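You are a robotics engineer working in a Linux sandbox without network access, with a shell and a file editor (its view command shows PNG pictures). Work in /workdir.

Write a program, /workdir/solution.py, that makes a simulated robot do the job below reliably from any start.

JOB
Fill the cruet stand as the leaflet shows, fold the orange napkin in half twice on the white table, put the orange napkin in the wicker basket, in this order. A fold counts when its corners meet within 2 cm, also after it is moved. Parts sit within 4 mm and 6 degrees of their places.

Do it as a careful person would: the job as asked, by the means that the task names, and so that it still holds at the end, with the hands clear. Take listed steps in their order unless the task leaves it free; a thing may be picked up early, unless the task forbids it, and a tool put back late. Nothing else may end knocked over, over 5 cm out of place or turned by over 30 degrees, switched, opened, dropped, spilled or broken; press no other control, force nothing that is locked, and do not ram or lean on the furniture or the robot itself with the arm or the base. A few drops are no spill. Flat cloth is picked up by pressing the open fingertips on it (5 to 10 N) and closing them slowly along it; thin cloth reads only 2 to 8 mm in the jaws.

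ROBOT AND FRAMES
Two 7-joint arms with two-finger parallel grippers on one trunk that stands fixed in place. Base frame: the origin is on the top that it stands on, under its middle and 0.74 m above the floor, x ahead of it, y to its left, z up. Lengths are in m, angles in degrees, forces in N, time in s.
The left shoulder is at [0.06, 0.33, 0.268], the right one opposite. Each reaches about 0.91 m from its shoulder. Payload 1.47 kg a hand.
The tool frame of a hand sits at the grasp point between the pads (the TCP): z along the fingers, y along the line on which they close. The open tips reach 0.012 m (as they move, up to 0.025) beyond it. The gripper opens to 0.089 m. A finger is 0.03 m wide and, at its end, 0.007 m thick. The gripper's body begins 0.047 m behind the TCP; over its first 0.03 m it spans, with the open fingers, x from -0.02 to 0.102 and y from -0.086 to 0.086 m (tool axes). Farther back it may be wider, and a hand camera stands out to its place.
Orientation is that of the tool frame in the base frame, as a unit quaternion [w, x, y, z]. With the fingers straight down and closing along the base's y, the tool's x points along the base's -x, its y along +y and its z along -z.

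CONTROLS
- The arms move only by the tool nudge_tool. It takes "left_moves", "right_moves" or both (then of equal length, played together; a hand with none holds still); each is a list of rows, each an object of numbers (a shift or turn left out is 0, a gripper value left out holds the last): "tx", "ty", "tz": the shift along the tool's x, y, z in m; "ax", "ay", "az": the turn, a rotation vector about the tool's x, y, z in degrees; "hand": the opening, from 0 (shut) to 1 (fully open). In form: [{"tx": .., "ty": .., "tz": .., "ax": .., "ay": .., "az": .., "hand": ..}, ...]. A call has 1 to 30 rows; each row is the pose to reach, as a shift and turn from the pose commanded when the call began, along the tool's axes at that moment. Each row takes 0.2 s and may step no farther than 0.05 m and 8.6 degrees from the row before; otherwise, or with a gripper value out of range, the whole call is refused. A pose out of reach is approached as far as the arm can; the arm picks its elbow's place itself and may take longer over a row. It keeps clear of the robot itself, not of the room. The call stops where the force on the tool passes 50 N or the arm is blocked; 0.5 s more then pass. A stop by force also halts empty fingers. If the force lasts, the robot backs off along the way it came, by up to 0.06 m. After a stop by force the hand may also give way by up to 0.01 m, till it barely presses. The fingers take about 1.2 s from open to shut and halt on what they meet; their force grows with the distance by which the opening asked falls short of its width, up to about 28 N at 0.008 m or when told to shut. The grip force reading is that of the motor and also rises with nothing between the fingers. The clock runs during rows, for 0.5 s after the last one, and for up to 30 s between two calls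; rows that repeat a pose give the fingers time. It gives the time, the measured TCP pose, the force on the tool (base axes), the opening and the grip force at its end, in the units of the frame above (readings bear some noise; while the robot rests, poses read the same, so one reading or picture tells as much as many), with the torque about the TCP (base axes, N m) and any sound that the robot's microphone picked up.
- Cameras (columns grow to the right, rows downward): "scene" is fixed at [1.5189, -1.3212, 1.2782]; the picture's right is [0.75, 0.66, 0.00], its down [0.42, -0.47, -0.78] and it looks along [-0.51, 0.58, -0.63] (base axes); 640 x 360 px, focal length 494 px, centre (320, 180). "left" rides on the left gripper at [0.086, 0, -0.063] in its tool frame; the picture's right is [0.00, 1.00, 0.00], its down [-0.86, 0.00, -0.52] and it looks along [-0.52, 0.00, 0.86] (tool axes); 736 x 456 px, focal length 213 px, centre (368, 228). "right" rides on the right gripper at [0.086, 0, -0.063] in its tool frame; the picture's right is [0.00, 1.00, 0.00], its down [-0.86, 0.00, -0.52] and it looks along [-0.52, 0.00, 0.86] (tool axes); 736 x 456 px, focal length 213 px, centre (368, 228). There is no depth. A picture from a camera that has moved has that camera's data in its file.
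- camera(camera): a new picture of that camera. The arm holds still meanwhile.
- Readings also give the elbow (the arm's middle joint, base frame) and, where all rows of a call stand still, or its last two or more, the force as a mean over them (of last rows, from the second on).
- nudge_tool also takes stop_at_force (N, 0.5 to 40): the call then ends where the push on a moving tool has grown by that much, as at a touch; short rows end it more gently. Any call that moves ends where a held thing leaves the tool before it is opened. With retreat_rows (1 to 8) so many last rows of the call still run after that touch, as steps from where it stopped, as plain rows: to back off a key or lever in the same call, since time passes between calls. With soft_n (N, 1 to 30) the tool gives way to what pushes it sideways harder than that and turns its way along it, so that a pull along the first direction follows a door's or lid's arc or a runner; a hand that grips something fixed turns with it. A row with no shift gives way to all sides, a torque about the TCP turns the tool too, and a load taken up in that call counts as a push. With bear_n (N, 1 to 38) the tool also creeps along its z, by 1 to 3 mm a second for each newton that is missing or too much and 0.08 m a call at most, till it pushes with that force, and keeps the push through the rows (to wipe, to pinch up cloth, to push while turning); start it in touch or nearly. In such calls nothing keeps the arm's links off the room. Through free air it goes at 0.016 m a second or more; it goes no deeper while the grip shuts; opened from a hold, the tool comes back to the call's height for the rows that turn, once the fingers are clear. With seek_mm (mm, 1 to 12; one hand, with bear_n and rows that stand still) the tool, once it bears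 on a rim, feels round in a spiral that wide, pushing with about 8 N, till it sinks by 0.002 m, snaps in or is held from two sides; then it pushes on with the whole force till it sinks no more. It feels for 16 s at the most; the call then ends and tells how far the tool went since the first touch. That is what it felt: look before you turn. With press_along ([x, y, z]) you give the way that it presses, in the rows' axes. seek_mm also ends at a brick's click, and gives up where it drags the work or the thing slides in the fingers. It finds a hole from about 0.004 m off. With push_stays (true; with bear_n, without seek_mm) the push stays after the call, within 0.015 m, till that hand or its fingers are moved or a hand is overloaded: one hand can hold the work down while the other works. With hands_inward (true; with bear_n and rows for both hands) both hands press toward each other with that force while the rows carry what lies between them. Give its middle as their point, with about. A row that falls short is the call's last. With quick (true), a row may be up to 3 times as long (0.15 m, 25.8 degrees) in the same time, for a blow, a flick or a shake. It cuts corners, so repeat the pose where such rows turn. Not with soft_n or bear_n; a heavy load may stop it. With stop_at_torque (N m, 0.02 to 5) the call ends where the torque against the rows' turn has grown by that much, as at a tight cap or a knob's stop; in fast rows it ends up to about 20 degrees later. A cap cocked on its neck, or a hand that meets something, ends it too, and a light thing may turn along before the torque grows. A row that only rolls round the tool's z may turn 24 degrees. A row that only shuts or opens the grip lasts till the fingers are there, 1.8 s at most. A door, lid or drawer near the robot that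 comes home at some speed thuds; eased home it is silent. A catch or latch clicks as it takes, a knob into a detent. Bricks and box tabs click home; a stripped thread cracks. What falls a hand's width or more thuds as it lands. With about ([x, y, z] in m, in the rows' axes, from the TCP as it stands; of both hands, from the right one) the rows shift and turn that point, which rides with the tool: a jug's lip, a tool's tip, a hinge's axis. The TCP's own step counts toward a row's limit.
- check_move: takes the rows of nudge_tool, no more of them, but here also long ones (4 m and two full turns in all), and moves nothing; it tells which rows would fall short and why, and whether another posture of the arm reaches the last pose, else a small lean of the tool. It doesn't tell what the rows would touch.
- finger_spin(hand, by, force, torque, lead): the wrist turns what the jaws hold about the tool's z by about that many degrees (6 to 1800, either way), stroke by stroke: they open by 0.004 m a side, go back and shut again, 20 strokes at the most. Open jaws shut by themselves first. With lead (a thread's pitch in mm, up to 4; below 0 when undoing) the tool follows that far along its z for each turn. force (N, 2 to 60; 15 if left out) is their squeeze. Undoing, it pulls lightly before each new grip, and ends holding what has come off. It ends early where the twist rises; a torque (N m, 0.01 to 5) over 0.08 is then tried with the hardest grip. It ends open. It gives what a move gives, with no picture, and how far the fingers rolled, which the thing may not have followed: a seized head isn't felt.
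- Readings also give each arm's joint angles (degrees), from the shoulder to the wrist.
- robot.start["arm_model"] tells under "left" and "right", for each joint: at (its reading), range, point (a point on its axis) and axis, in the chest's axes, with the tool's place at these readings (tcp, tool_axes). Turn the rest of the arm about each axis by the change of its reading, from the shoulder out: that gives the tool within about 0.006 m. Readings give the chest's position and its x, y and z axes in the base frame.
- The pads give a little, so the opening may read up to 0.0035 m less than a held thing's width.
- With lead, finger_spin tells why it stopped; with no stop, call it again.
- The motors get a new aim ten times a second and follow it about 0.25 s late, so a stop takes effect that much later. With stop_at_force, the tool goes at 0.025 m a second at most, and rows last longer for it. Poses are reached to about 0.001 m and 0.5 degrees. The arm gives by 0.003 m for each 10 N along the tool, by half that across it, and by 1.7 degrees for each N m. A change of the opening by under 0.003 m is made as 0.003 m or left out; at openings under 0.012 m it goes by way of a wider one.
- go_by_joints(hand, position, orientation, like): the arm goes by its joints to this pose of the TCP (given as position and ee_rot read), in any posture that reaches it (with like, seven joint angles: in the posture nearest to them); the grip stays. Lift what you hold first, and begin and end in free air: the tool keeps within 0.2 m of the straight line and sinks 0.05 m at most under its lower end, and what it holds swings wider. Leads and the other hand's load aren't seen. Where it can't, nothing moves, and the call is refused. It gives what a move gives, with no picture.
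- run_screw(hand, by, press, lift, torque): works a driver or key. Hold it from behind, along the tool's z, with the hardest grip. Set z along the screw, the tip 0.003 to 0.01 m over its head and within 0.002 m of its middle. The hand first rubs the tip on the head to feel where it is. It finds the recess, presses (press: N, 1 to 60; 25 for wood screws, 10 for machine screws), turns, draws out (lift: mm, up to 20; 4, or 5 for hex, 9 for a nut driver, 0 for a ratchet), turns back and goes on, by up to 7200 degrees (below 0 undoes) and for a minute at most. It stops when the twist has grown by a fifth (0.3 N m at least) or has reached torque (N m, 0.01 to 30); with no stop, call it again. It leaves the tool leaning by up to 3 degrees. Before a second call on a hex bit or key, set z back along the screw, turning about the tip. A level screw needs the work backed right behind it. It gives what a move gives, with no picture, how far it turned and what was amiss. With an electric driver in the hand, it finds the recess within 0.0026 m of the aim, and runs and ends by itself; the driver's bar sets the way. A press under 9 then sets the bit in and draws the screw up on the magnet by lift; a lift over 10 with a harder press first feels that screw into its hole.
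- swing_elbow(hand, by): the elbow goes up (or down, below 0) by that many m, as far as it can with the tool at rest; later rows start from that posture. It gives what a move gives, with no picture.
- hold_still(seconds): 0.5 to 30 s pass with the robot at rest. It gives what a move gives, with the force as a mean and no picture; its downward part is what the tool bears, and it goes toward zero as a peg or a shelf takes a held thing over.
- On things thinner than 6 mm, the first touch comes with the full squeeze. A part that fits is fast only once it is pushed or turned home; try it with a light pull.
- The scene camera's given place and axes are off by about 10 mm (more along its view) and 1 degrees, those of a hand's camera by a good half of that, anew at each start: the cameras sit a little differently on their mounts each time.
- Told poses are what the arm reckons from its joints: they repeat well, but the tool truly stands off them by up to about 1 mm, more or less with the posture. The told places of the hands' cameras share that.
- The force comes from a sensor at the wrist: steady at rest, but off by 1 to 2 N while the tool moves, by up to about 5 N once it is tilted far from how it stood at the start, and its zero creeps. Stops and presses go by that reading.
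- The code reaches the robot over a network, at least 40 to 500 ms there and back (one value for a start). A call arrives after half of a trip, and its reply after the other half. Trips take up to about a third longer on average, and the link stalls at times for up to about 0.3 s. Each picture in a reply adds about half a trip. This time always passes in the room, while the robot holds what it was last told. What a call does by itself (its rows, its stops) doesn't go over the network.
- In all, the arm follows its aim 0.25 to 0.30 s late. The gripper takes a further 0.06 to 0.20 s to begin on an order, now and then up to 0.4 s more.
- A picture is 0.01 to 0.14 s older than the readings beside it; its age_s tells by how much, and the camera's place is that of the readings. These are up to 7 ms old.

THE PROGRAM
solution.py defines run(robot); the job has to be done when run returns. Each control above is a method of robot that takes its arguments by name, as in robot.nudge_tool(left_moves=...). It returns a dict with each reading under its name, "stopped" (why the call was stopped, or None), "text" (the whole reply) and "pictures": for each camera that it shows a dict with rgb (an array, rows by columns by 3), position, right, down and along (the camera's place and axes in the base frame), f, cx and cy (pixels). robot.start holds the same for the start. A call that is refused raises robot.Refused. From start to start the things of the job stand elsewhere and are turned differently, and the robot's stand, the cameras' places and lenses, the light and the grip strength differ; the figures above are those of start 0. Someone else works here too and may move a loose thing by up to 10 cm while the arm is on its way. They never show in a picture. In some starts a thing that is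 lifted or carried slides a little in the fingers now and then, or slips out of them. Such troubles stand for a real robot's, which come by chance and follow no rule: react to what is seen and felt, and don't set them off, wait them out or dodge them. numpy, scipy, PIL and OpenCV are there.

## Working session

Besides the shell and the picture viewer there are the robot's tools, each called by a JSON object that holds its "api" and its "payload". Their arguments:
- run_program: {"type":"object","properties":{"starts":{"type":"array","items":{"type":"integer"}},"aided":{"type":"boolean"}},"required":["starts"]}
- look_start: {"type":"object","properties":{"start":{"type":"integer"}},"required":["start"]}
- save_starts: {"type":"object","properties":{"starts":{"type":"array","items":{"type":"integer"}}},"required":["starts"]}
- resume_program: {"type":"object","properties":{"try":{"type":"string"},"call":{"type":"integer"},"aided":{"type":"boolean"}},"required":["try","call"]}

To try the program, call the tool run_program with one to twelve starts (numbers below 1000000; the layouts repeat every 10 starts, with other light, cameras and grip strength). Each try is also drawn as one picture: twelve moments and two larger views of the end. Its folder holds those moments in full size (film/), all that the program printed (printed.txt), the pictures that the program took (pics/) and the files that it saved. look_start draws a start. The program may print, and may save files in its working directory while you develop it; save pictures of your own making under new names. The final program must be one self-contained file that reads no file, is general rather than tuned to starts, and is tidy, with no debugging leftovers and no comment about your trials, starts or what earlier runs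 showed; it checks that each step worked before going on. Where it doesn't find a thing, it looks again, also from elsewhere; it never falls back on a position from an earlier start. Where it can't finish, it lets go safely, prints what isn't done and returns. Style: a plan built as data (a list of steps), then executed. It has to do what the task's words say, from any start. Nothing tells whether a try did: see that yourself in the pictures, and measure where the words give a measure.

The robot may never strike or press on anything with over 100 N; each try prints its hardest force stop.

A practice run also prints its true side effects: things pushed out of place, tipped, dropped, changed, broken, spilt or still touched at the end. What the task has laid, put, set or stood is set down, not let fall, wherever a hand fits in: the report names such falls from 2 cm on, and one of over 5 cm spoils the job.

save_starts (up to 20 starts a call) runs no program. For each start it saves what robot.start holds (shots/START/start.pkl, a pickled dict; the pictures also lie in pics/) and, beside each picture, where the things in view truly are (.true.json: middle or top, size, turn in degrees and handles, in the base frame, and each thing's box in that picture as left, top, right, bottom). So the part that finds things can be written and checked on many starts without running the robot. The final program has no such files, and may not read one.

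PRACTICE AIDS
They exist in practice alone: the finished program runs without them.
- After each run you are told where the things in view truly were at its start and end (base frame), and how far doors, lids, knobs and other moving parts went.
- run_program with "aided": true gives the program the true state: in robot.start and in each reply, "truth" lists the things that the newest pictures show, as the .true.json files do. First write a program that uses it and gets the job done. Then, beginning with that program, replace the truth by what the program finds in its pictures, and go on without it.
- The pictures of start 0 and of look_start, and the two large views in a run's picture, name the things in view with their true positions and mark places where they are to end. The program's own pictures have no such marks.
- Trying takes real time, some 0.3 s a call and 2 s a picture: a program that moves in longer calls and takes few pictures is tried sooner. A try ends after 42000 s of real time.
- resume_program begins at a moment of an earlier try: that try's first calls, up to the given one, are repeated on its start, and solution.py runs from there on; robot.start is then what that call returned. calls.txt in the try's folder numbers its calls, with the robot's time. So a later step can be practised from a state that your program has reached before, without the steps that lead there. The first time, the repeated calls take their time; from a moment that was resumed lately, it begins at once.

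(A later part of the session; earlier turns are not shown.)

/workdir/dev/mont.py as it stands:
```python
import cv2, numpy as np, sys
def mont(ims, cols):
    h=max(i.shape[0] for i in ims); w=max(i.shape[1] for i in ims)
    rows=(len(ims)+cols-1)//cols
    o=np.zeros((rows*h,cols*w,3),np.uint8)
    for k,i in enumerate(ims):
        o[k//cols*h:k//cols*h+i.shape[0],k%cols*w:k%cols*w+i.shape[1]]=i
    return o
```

View /workdir/view/r.png

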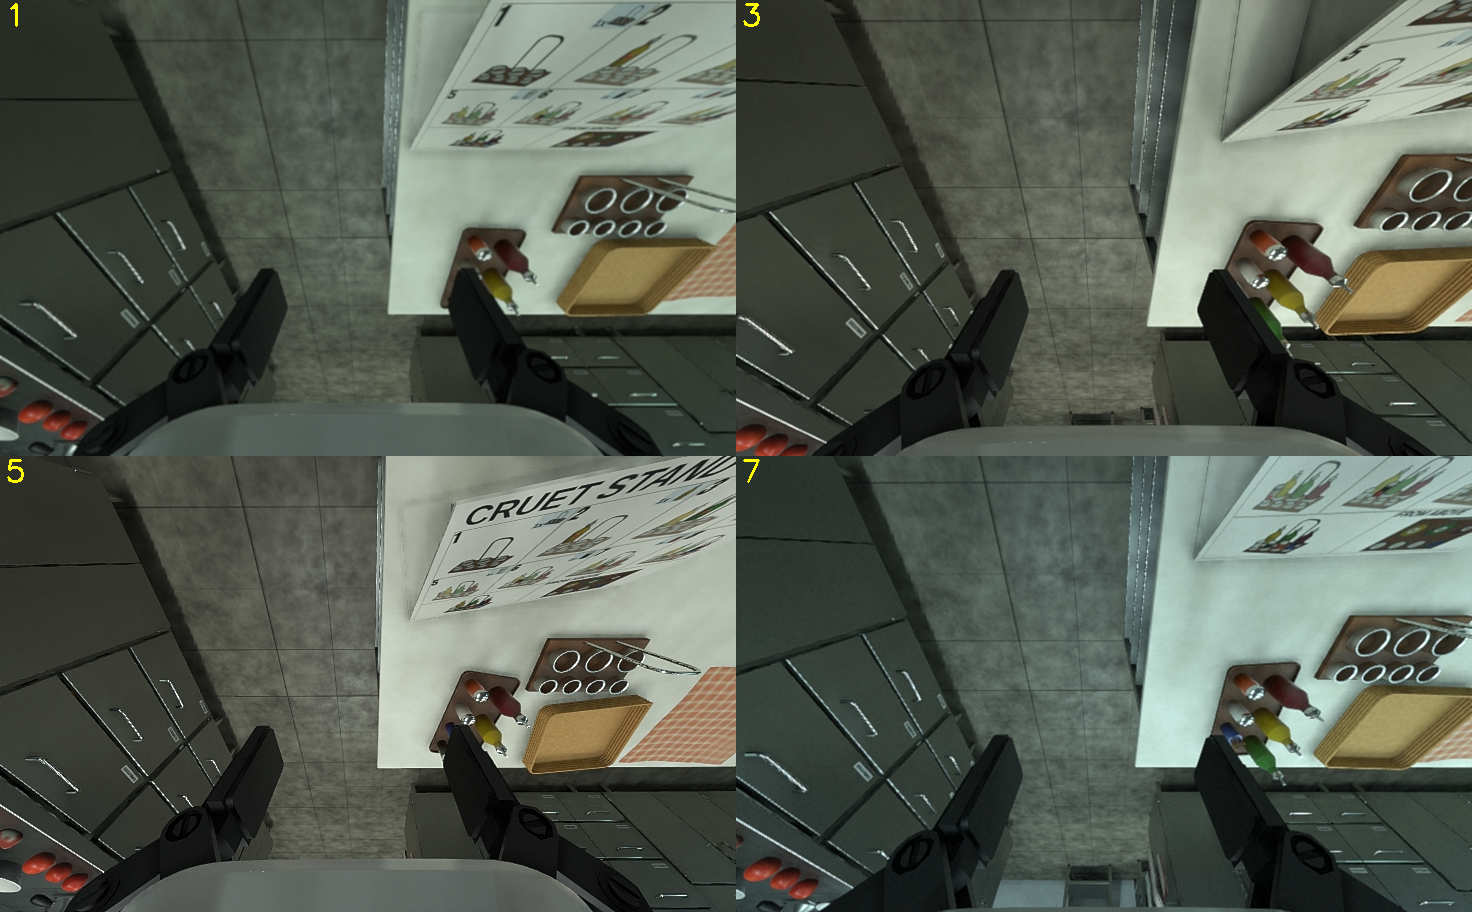

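```bash
cd /workdir; cat > dev/lib0.py <<'E'
import numpy as np, cv2, pickle, json, time
from scipy.spatial.transform import Rotation as Rot
R0=np.diag([-1.,1,-1])
def Rz(a): return Rot.from_euler('z',a,degrees=True).as_matrix()
def Ry(a): return Rot.from_euler('y',a,degrees=True).as_matrix()
def Rx(a): return Rot.from_euler('x',a,degrees=True).as_matrix()
def tool(yaw,pitch=0,roll=0):
    # yaw 0: camera on the -x side. pitch>0: fingers lean toward the camera side
    return Rz(yaw)@R0@Ry(pitch)@Rx(roll)
def quat(R):
    q=Rot.from_matrix(R).as_quat(); return [float(q[3]),float(q[0]),float(q[1]),float(q[2])]
class Bot:
    def __init__(s,robot):
        s.r=robot; s.st=dict(robot.start); s.n=0
        s.truth={t['name']:t for t in (robot.start.get('truth') or [])} if isinstance(robot.start.get('truth'),list) else robot.start.get('truth')
    def upd(s,r):
        s.st.update(r); return r
    def pose(s,h):
        q=s.st[h+'_ee_rot']
        return np.array(s.st[h+'_position'],float),Rot.from_quat([q[1],q[2],q[3],q[0]]).as_matrix()
    def rows(s,h,poses,hands=None):
        p0,R=s.pose(h); out=[]
        for i,(p,Q) in enumerate(poses):
            t=R.T@(np.asarray(p)-p0); a=Rot.from_matrix(R.T@Q).as_rotvec(degrees=True)
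            d=dict(tx=t[0],ty=t[1],tz=t[2],ax=a[0],ay=a[1],az=a[2])
            if hands is not None and hands[i] is not None: d['hand']=hands[i]
            out.append({k:float(v) for k,v in d.items()})
        return out
    def line(s,p0,Ra,p1,Rb,step=0.04,astep=7.5,n=None):
        rv=Rot.from_matrix(Ra.T@Rb).as_rotvec()
        n=n or max(1,int(np.ceil(max(np.linalg.norm(np.asarray(p1)-p0)/step,np.degrees(np.linalg.norm(rv))/astep))))
        return [(p0+(np.asarray(p1)-p0)*k/n,Ra@Rot.from_rotvec(rv*k/n).as_matrix()) for k in range(1,n+1)]
    def play(s,h,poses,hand=None,**kw):
        for i in range(0,len(poses),20):
            c=poses[i:i+20]
            r=s.upd(s.r.nudge_tool(**{h+'_moves':s.rows(h,c,[hand]*len(c))},**kw))
            if r['stopped']: print('stopped',r['stopped']); break
        return r
    def go(s,h,p,R=None,step=0.04,hand=None,**kw):
        p0,Ra=s.pose(h)
        if R is None: R=Ra
        r=s.play(h,s.line(p0,Ra,np.asarray(p,float),R,step),hand,**kw)
        q,Q=s.pose(h)
        print('go',h,np.round(p,3),'err',np.round((q-p)*1000,1),round(np.degrees(Rot.from_matrix(Q.T@R).magnitude()),1),'J',s.st[h+'_joint angles'],'F',s.st[h+'_wrist_force'],'t',s.st['time_s'])
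        return r
    def grip(s,h,v,n=1):
        return s.upd(s.r.nudge_tool(**{h+'_moves':[{'hand':float(v)}]*n}))
    def pic(s,c,name=None):
        r=s.upd(s.r.camera(camera=c)); p=r['pictures'][c]
        if name: pickle.dump({'pic':p,'st':{k:v for k,v in r.items() if k!='pictures'}},open(name+'.pkl','wb'))
        return p
E
cat > dev/e1.py <<'E'
def run(robot):
    print(robot.start.get('truth'))
    b=Bot(robot)
    print(robot.start['pictures']['right'].keys())
    h='right'
    p,R=b.pose(h)
    r=b.go(h,[0.5,-0.45,0.36],tool(90))
    print(r['text']); print(r.keys(), r.get('pictures',{}).keys())
    b.go(h,[0.5,-0.37,0.32],tool(180))
    b.pic(h,'a1')
    b.go(h,[0.42,-0.37,0.22],tool(180,-15))
    b.pic(h,'a2')
    b.go(h,[0.39,-0.37,0.16],tool(180,-25))
    b.pic(h,'a3')
    b.go(h,[0.39,-0.28,0.12],tool(180,-20))
    b.pic(h,'a4')
    b.go(h,[0.39,-0.46,0.12],tool(180,-20))
    b.pic(h,'a5')
    b.go(h,[0.45,-0.35,0.25],tool(180,0))
    b.go(h,[0.55,-0.145,0.25],tool(180,0))
    b.pic(h,'a6')
    b.go(h,[0.60,-0.145,0.12],tool(180,0))
    b.pic(h,'a7')
    b.go(h,[0.60,-0.145,0.22],tool(180,20))
    b.go(h,[0.66,-0.38,0.22],tool(180,20))
    b.pic(h,'a8')
    b.go(h,[0.66,-0.5,0.2],tool(90,0))
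    b.go(h,[0.66,-0.5,0.10],tool(90,-10))
    b.pic(h,'a9')
    r=b.r.camera(camera='scene'); print(r['text'])
E
cat dev/lib0.py dev/e1.py > solution.py
```

```text
(no output)
```

{"api": "run_program", "payload": {"starts": [0], "aided": true}}

```text
start 0: the program ran to its end; ended at 27 s after 23 calls; force stops 0; side effects: none; picture: runs/003_start0/film.png
truly, at the start (base frame, m): cruet stand middle [0.485, -0.145, 0.082], turned 90.0 degrees; table oil bottle middle [0.676, -0.338, 0.068], turned 81.0 degrees; green sauce bottle middle [0.765, -0.353, 0.068], turned 81.0 degrees; table vinegar bottle middle [0.587, -0.323, 0.068], turned 81.0 degrees; table salt shaker middle [0.629, -0.406, 0.037], turned 81.0 degrees; table pepper shaker middle [0.767, -0.429, 0.037], turned 81.0 degrees; table paprika shaker middle [0.56, -0.394, 0.037], turned 81.0 degrees; toothpick holder middle [0.698, -0.418, 0.037], turned 81.0 degrees; orange napkin middle [0.663, 0.375, 0.0], its own corners [[0.838, 0.196, 0.001], [0.839, 0.54, 0.001], [0.497, 0.547, 0.001], [0.496, 0.203, 0.001]], 100% lying open; white table top [0.39, -0.025, 0.0], turned 90.0 degrees; wicker basket inside top [0.7, 0.006, 0.004], turned 94.0 degrees; cruet leaflet middle [0.229, -0.368, 0.133], turned 86.0 degrees
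truly, at the end (base frame, m): cruet stand middle [0.485, -0.145, 0.082], turned 90.0 degrees; table oil bottle middle [0.676, -0.338, 0.068], turned 81.0 degrees; green sauce bottle middle [0.765, -0.353, 0.068], turned 81.0 degrees; table vinegar bottle middle [0.587, -0.323, 0.068], turned 81.0 degrees; table salt shaker middle [0.629, -0.406, 0.037], turned 81.0 degrees; table pepper shaker middle [0.767, -0.429, 0.037], turned 81.0 degrees; table paprika shaker middle [0.56, -0.394, 0.037], turned 81.0 degrees; toothpick holder middle [0.698, -0.418, 0.037], turned 81.0 degrees; orange napkin middle [0.663, 0.375, 0.0], its own corners [[0.838, 0.196, 0.001], [0.839, 0.54, 0.001], [0.497, 0.547, 0.001], [0.496, 0.203, 0.001]], 100% lying open; white table top [0.39, -0.025, 0.0], turned 90.0 degrees; wicker basket inside top [0.7, 0.006, 0.004], turned 94.0 degrees; brown cruet tray middle [0.671, -0.37, 0.006], turned 81.0 degrees; take-away box inner wall middle [0.4, -0.537, -0.193], turned to 0.0 degrees (shut 90.0, open 0.0); cruet leaflet middle [0.229, -0.368, 0.133], turned 86.0 degrees
truly, parts that move: take-away box inner wall turns from 90 (shut) to 0 (open) degrees: 0 at the start, 0 to 0 on the way, 0 at the end
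1.2, 84.6, -138.4]
left_elbow: [0.032, 0.427, 0.5481]
right_position: [0.5002, -0.45, 0.3603]
right_ee_rot: [-0.001, -0.706, 0.708, 0.001]
right_wrist_force: [0.1, 0.4, -0.4]
right_torque: [-0.04, -0.02, 0.01]
right_opening: 0.0888
right_finger_force: 0.0
right_joint angles: [22.5, -5.0, -35.8, 99.6, -2.9, 84.5, 77.3]
right_elbow: [0.088, -0.352, 0.5639]
right joints allow a turn about the tool's z of: [90.0, -300.0]
chest position: [-0.0001, -0.0, 0.2679]
chest axes: [[1.0, 0.0, 0.0], [0.0, 1.0, 0.0], [0.0, 0.0, 1.0]]
dict_keys(['stopped', 'text', 'time_s', 'left_position', 'left_ee_rot', 'left_wrist_force', 'left_torque', 'left_opening', 'left_finger_force', 'left_joint angles', 'left_elbow', 'right_position', 'right_ee_rot', 'right_wrist_force', 'right_torque', 'right_opening', 'right_finger_force', 'right_joint angles', 'right_elbow', "right joints allow a turn about the tool's z of", 'chest position', 'chest axes', 'truth', 'pictures']) dict_keys([])
go right [ 0.5  -0.37  0.32] err [-0.2 -0.3 -0.5] 0.3 J [35.4, -9.7, -37.2, 110.1, -6.1, 77.5, -0.3] F [0.0, -0.1, -0.2] t 6.5
go right [ 0.42 -0.37  0.22] err [-1.   0.1  0.3] 0.1 J [33.4, -10.2, -36.8, 125.1, -6.7, 78.1, 0.1] F [-0.3, 0.0, 0.4] t 8.0
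go right [ 0.39 -0.37  0.16] err [0.4 0.1 0.3] 0.2 J [32.7, -0.9, -38.0, 128.0, -2.6, 77.8, -4.2] F [-0.6, -0.2, 0.7] t 9.1
go right [ 0.39 -0.28  0.12] err [ 0.4  0.8 -0.7] 0.4 J [38.0, -0.9, -30.6, 135.3, 2.0, 65.4, 6.2] F [0.0, -0.1, 0.1] t 10.3
go right [ 0.39 -0.46  0.12] err [-1.1 -1.  -0.5] 0.4 J [23.3, 2.5, -41.8, 132.2, -4.8, 65.0, -15.9] F [0.1, 0.1, 0.1] t 12.0
go right [ 0.45 -0.35  0.25] err [-0.1  0.8  0.3] 0.5 J [34.5, -19.6, -33.2, 129.6, -11.9, 67.3, 7.6] F [-0.2, -0.3, 0.1] t 13.7
go right [ 0.55  -0.145  0.25 ] err [ 0.3 -0.6  1. ] 0.4 J [42.2, 10.2, -23.6, 101.7, 4.7, 68.9, 17.3] F [-0.1, 0.0, 0.3] t 16.2
go right [ 0.6   -0.145  0.12 ] err [-0.8  1.2  0.2] 0.6 J [39.7, 27.7, -23.9, 100.7, 13.1, 54.6, 10.1] F [-0.1, -0.1, 0.3] t 18.5
go right [ 0.6   -0.145  0.22 ] err [-1.1 -0.7 -0.4] 0.3 J [49.0, 8.5, -29.4, 115.9, -3.9, 38.1, 23.3] F [-0.2, 0.3, 0.0] t 19.7
go right [ 0.66 -0.38  0.22] err [ 1.1  0.2 -0.4] 0.0 J [24.5, 15.0, -31.9, 108.9, 15.4, 39.1, -15.5] F [0.2, 0.6, 0.5] t 21.7
go right [ 0.66 -0.5   0.2 ] err [-0.2 -0.3 -0.2] 0.1 J [14.8, 39.6, -45.4, 77.0, 28.0, 74.7, 58.9] F [0.0, -0.1, 0.5] t 25.2
go right [ 0.66 -0.5   0.1 ] err [-0.3  0.1  0.3] 0.3 J [7.8, 46.7, -39.1, 79.7, 39.2, 70.4, 51.2] F [-0.4, 0.0, 0.4] t 26.4
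taken
```

```bash
cd /workdir; ls runs/003_start0 runs/003_start0/*/; cat runs/003_start0/calls.txt; head -c 3000 runs/003_start0/printed.txt
```

```text
runs/003_start0:
a1.pkl
a2.pkl
a3.pkl
a4.pkl
a5.pkl
a6.pkl
a7.pkl
a8.pkl
a9.pkl
calls.txt
film
film.png
pics
printed.txt
solution.py

runs/003_start0/film/:
00_0s.png
01_6s.png
02_6s.png
03_12s.png
04_12s.png
05_18s.png
06_18s.png
07_25s.png
08_25s.png
09_27s.png
10_27s.png
11_27s.png

runs/003_start0/pics/:
000_left.json
000_left.png
000_right.json
000_right.png
000_scene.json
000_scene.png
004_right.json
004_right.png
006_right.json
006_right.png
008_right.json
008_right.png
010_right.json
010_right.png
013_right.json
013_right.png
016_right.json
016_right.png
019_right.json
019_right.png
022_right.json
022_right.png
026_right.json
026_right.png
027_scene.json
027_scene.png
1 3.3 s nudge_tool
2 6.5 s nudge_tool
3 6.5 s camera
4 8.0 s nudge_tool
5 8.0 s camera
6 9.1 s nudge_tool
7 9.1 s camera
8 10.3 s nudge_tool
9 10.4 s camera
10 12.0 s nudge_tool
11 12.1 s camera
12 13.7 s nudge_tool
13 16.2 s nudge_tool
14 16.3 s camera
15 18.5 s nudge_tool
16 18.5 s camera
17 19.7 s nudge_tool
18 21.7 s nudge_tool
19 21.8 s camera
20 25.2 s nudge_tool
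21 26.4 s nudge_tool
22 26.5 s camera
23 26.6 s camera
[{'name': 'cruet stand', 'centre': [0.485, -0.145, 0.082], 'size': [0.22, 0.136, 0.163], 'yaw': 90.0, 'tilt': 0, 'foot_top_z': [0.0, 0.163]}, {'name': 'table oil bottle', 'centre': [0.676, -0.338, 0.068], 'size': [0.045, 0.045, 0.128], 'yaw': 81.0, 'tilt': 0, 'foot_top_z': [0.004, 0.132]}, {'name': 'green sauce bottle', 'centre': [0.765, -0.353, 0.068], 'size': [0.045, 0.045, 0.128], 'yaw': 81.0, 'tilt': 0, 'foot_top_z': [0.004, 0.132]}, {'name': 'table vinegar bottle', 'centre': [0.587, -0.323, 0.068], 'size': [0.045, 0.045, 0.128], 'yaw': 81.0, 'tilt': 0, 'foot_top_z': [0.004, 0.132]}, {'name': 'table salt shaker', 'centre': [0.629, -0.406, 0.037], 'size': [0.032, 0.032, 0.066], 'yaw': 81.0, 'tilt': 0, 'foot_top_z': [0.004, 0.07]}, {'name': 'table pepper shaker', 'centre': [0.767, -0.429, 0.037], 'size': [0.032, 0.032, 0.066], 'yaw': 81.0, 'tilt': 0, 'foot_top_z': [0.004, 0.07]}, {'name': 'table paprika shaker', 'centre': [0.56, -0.394, 0.037], 'size': [0.032, 0.032, 0.066], 'yaw': 81.0, 'tilt': 0, 'foot_top_z': [0.004, 0.07]}, {'name': 'toothpick holder', 'centre': [0.698, -0.418, 0.037], 'size': [0.032, 0.032, 0.066], 'yaw': 81.0, 'tilt': 0, 'foot_top_z': [0.004, 0.07]}, {'name': 'orange napkin', 'centre': [0.663, 0.375, 0.0], 'corners': [[0.497, 0.547, 0.001], [0.496, 0.203, 0.001], [0.838, 0.196, 0.001], [0.839, 0.54, 0.001]], 'top_z': 0.002, 'own_corners': [[0.838, 0.196, 0.001], [0.839, 0.54, 0.001], [0.497, 0.547, 0.001], [0.496, 0.203, 0.001]], 'lies_open': 1.0}, {'name': 'white table', 'top': [0.39, -0.025, 0.0], 'size': [1.19, 0.93], 'yaw': 90.0}, {'name': 'wicker basket inside', 'top': [0.7, 0.006, 0.004], 'size': [0.228, 0.228], 'yaw': 94.0}, {'name': 'cruet leaflet', 'centre': [0.229, -0.368, 0.133], 'size':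 [0.42, 0.193, 0.265], 'yaw': 86.0, 'tilt': 0, 'foot_top_z': [0.0, 0.265]}]
dict_keys(['position', 'right', 'down', 'along', 'f', 'cx', 'cy', 'age_s', 'rgb'])
go right [ 0.5  -0.45  0.36] err [0.2 0.  0.3] 0.2 J [22.5, -5.0, -35.8, 99.6, -2.9, 84.5, 77.3] F [0.1, 0.4, -0.4] t 3.3
time_s: 3.3
left_position: [0.3589, 0.1569, 0.3451]
left_ee_rot: [0.0, -0.001, 1.0, 0.0]
left_wrist_force: [-0.1, 0.0, 0.0]
left_torque: [0.0, -0.02, 0.0]
left_opening: 0.0888
left_finger_force: 0.1
left_joint angles: [61.6, -28.7, -23.7, 122.1, -11.2, 84.6, -138.4]
left_elbow: [0.032, 0.427, 0.5481]
right_position: [0.5002, -0.45, 0.3603]
right_ee_rot: [-0.001, -0.706, 0.708, 0.001]
right_wrist_force: [0.1, 0.4, -0.4]
right_torque: [-0.04, -0.02, 0.01]
right_opening: 0.0888
right_finger_force: 0.0
right_joint angles: [22.5, -5.0, -35.8, 99.6, -2.9, 84.5, 77.3]
right_elbow: [0.088, -0.352, 0.5639]
right joints allow a turn about the tool's z of: [90.0, -300.0]
chest position: [-0.0001, -0.0, 0.2679]
chest axes: [[1.0, 0.0, 0.0], [0.0, 1.0, 0.0], [0.0, 0.0, 1.0]]
dict_keys(['stopped', 'text', 'time_s', 'left_position', 'left_ee_rot', 'left_wrist_force', 'left_torque', 'left_opening', 'left_finger_force', 'left_joint angles', 'left_elbow', 'right_position
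```

View /workdir/runs/003_start0/film.png

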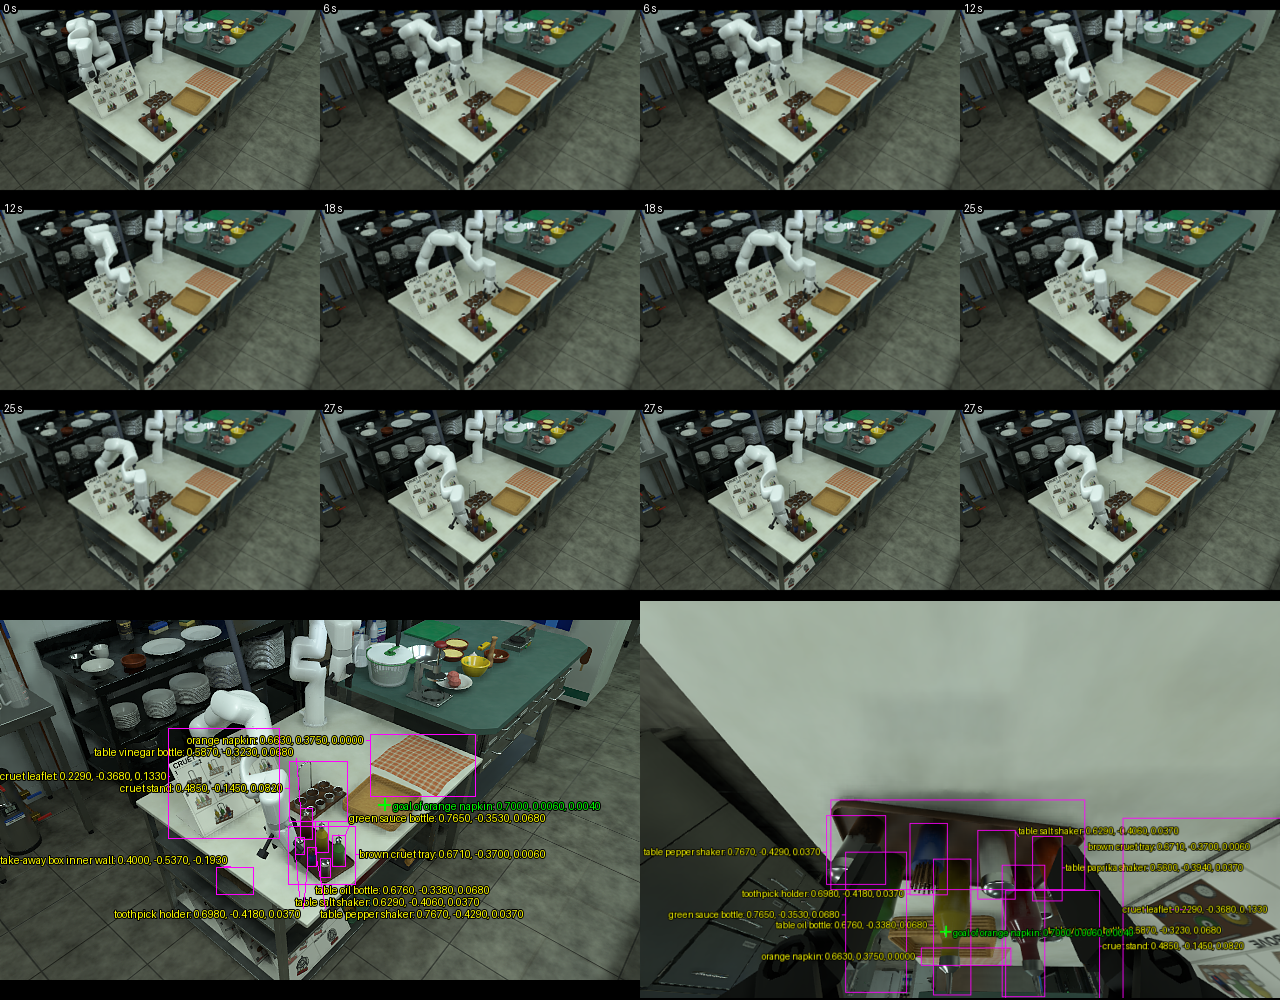

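```bash
cd /workdir; python3 -c "
import sys; sys.path.insert(0,'dev')
from mont import *
import pickle
L=lambda n: np.ascontiguousarray(pickle.load(open(f'runs/003_start0/{n}.pkl','rb'))['pic']['rgb'][::-1,::-1,::-1])
cv2.imwrite('view/a.png',mont([L(n) for n in ['a1','a2','a3','a4']],2))
cv2.imwrite('view/b.png',mont([L(n) for n in ['a6','a7','a8','a9']],2))
"
```

```text
(no output)
```

View /workdir/view/a.png

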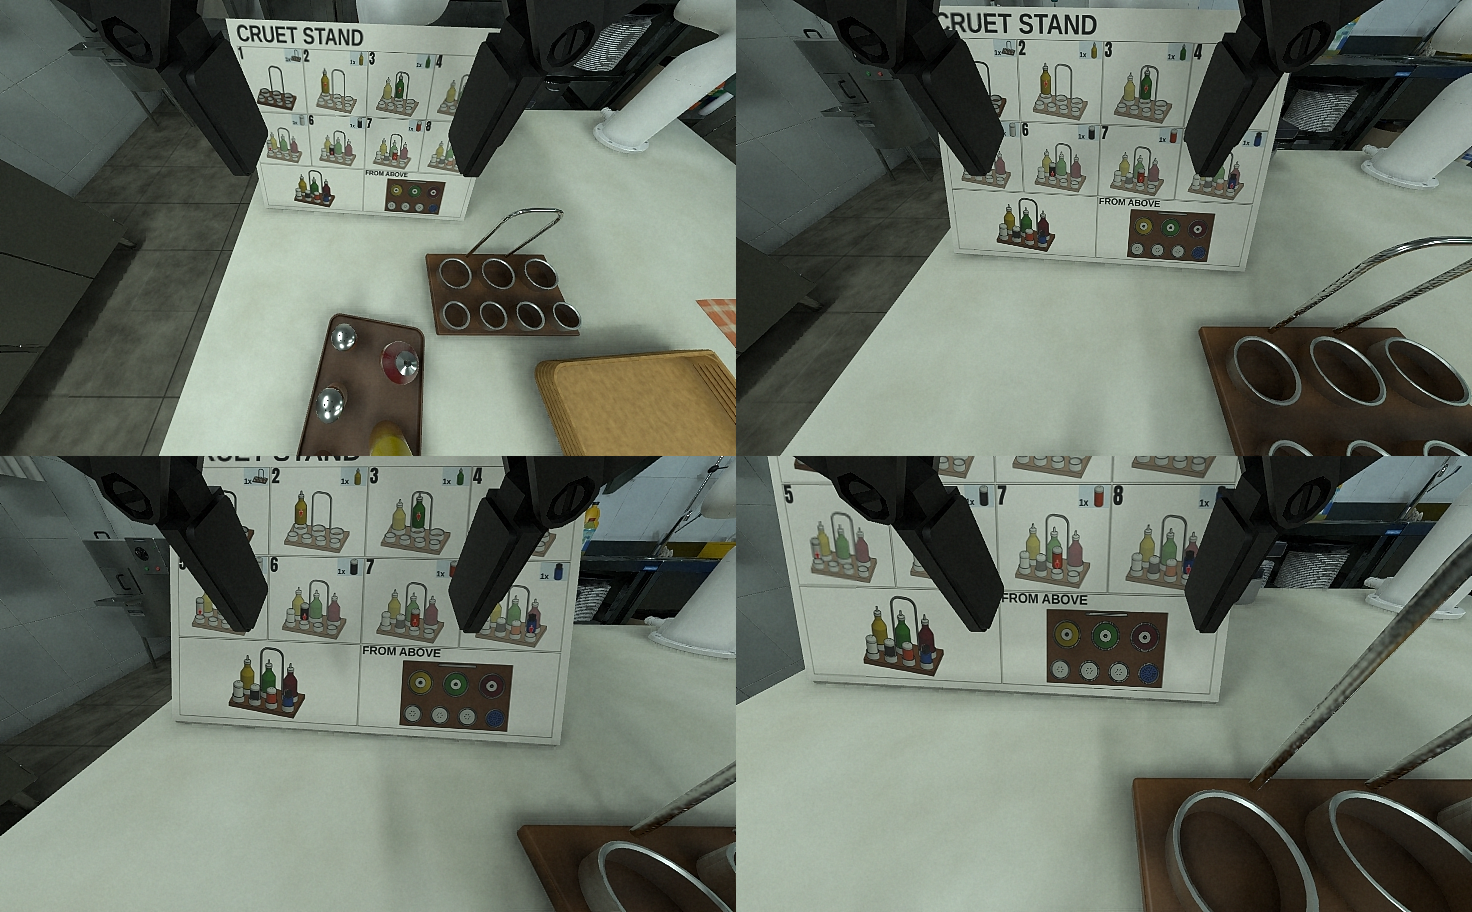

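View /workdir/view/b.png

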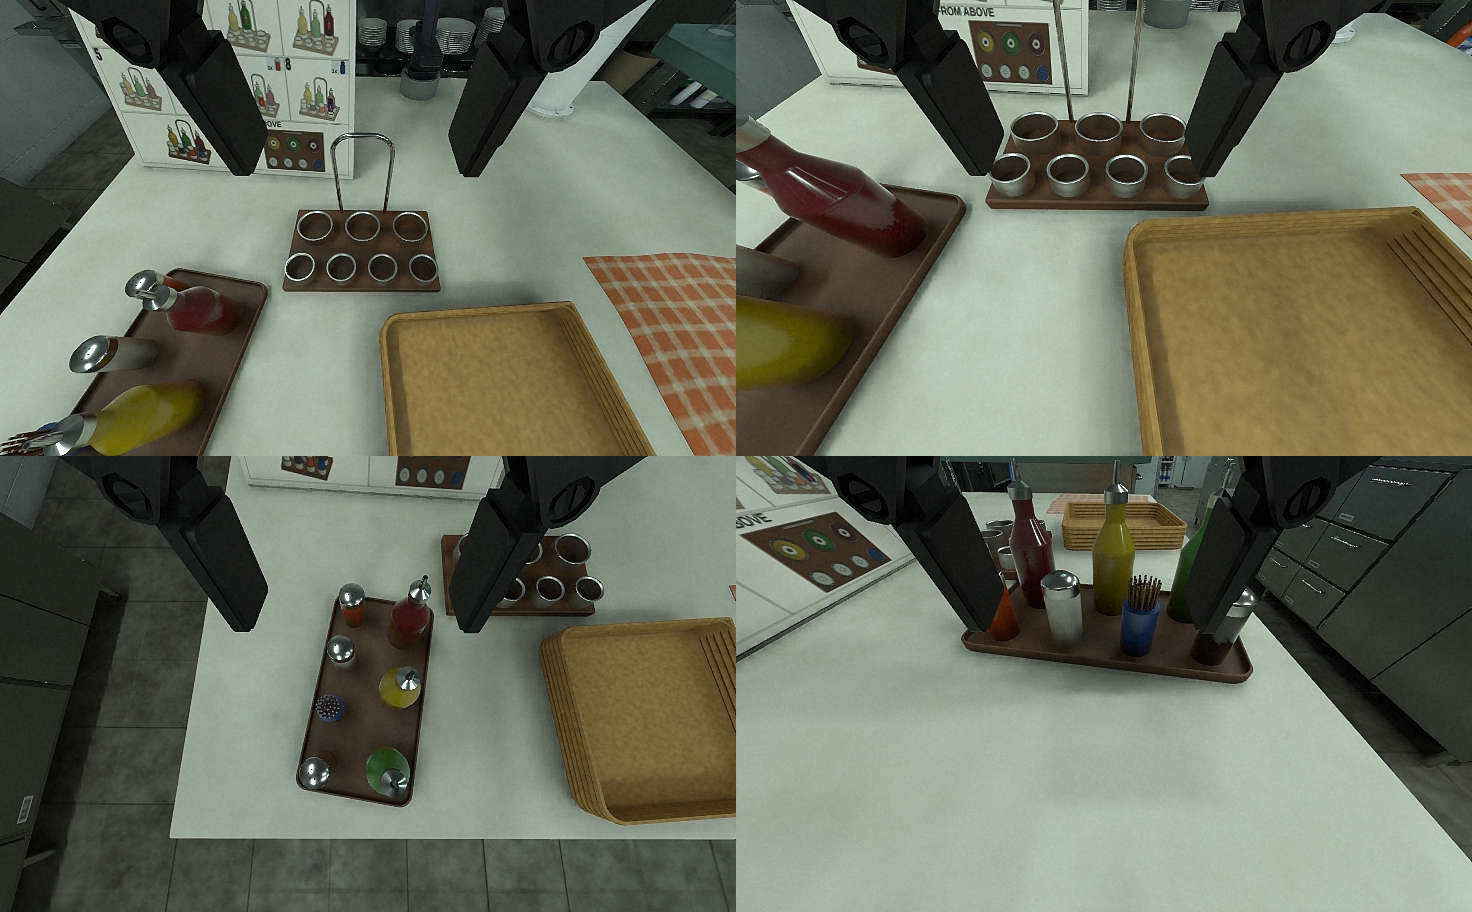

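```bash
cd /workdir; cat > dev/geo.py <<'E'
import numpy as np, cv2, pickle, json
def proj(p,P):
    d=np.asarray(P,float)-p['position']; z=d@p['along']
    return np.stack([p['cx']+p['f']*(d@p['right'])/z,p['cy']+p['f']*(d@p['down'])/z],-1)
def ray(p,uv):
    uv=np.asarray(uv,float)
    return (uv[...,0:1]-p['cx'])/p['f']*p['right']+(uv[...,1:2]-p['cy'])/p['f']*p['down']+p['along']
def onplane(p,uv,z=0):
    r=ray(p,uv); return p['position']+r*((z-p['position'][2])/r[...,2:3])
def warp(p,o,u,v,W,H,res):
    xs,ys=np.meshgrid((np.arange(W)+.5)*res,(np.arange(H)+.5)*res)
    P=np.asarray(o)+xs[...,None]*np.asarray(u)+ys[...,None]*np.asarray(v)
    uv=proj(p,P).astype(np.float32)-0.5
    return cv2.remap(p['rgb'],uv[...,0],uv[...,1],cv2.INTER_CUBIC)
def truth(s):
    d={}
    for c in ['scene','left','right']:
        for t in json.load(open(f'/workdir/shots/{s}/pics/000_{c}.true.json'))['things']: d[t['name']]=t
    return d
def start(s): return pickle.load(open(f'/workdir/shots/{s}/start.pkl','rb'))
E
python3 -c "
import sys; sys.path.insert(0,'dev')
from mont import *
from geo import *
ims=[]
for s in [10,1,2,13,4,5,6,7,8,9,3,15]:
    T=truth(s)
    if 'cruet leaflet' not in T:
        for s2 in (s%10,s%10+10):
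            if 'cruet leaflet' in truth(s2): T=truth(s2)
    t=T.get('cruet leaflet',{'centre':[0.25,truth(s)['white table']['top'][1]-0.35,0.13],'yaw':90}); c=np.array(t['centre']); a=np.radians(t['yaw'])
    u=np.array([np.cos(a),np.sin(a),0]); n=np.array([np.sin(a),-np.cos(a),0])
    v=n*0.5+np.array([0,0,-0.866])
    o=np.array([c[0],c[1],0])+n*0.096-v*0.33-u*0.24
    i=warp(start(s)['pictures']['scene'],o,u,v,480,360,0.001)[...,::-1].copy()
    cv2.putText(i,str(s),(5,25),0,1,(0,255,255),2); ims.append(i)
cv2.imwrite('view/a.png',mont(ims,3))
L=lambda n: np.ascontiguousarray(pickle.load(open(f'runs/003_start0/{n}.pkl','rb'))['pic']['rgb'][::-1,::-1,::-1])
cv2.imwrite('view/b.png',cv2.resize(L('a4')[0:250,30:520],None,fx=3,fy=3,interpolation=cv2.INTER_CUBIC))
cv2.imwrite('view/c.png',cv2.resize(L('a9')[0:250,200:540],None,fx=4,fy=4,interpolation=cv2.INTER_CUBIC))
"
```

```text
(no output)
```

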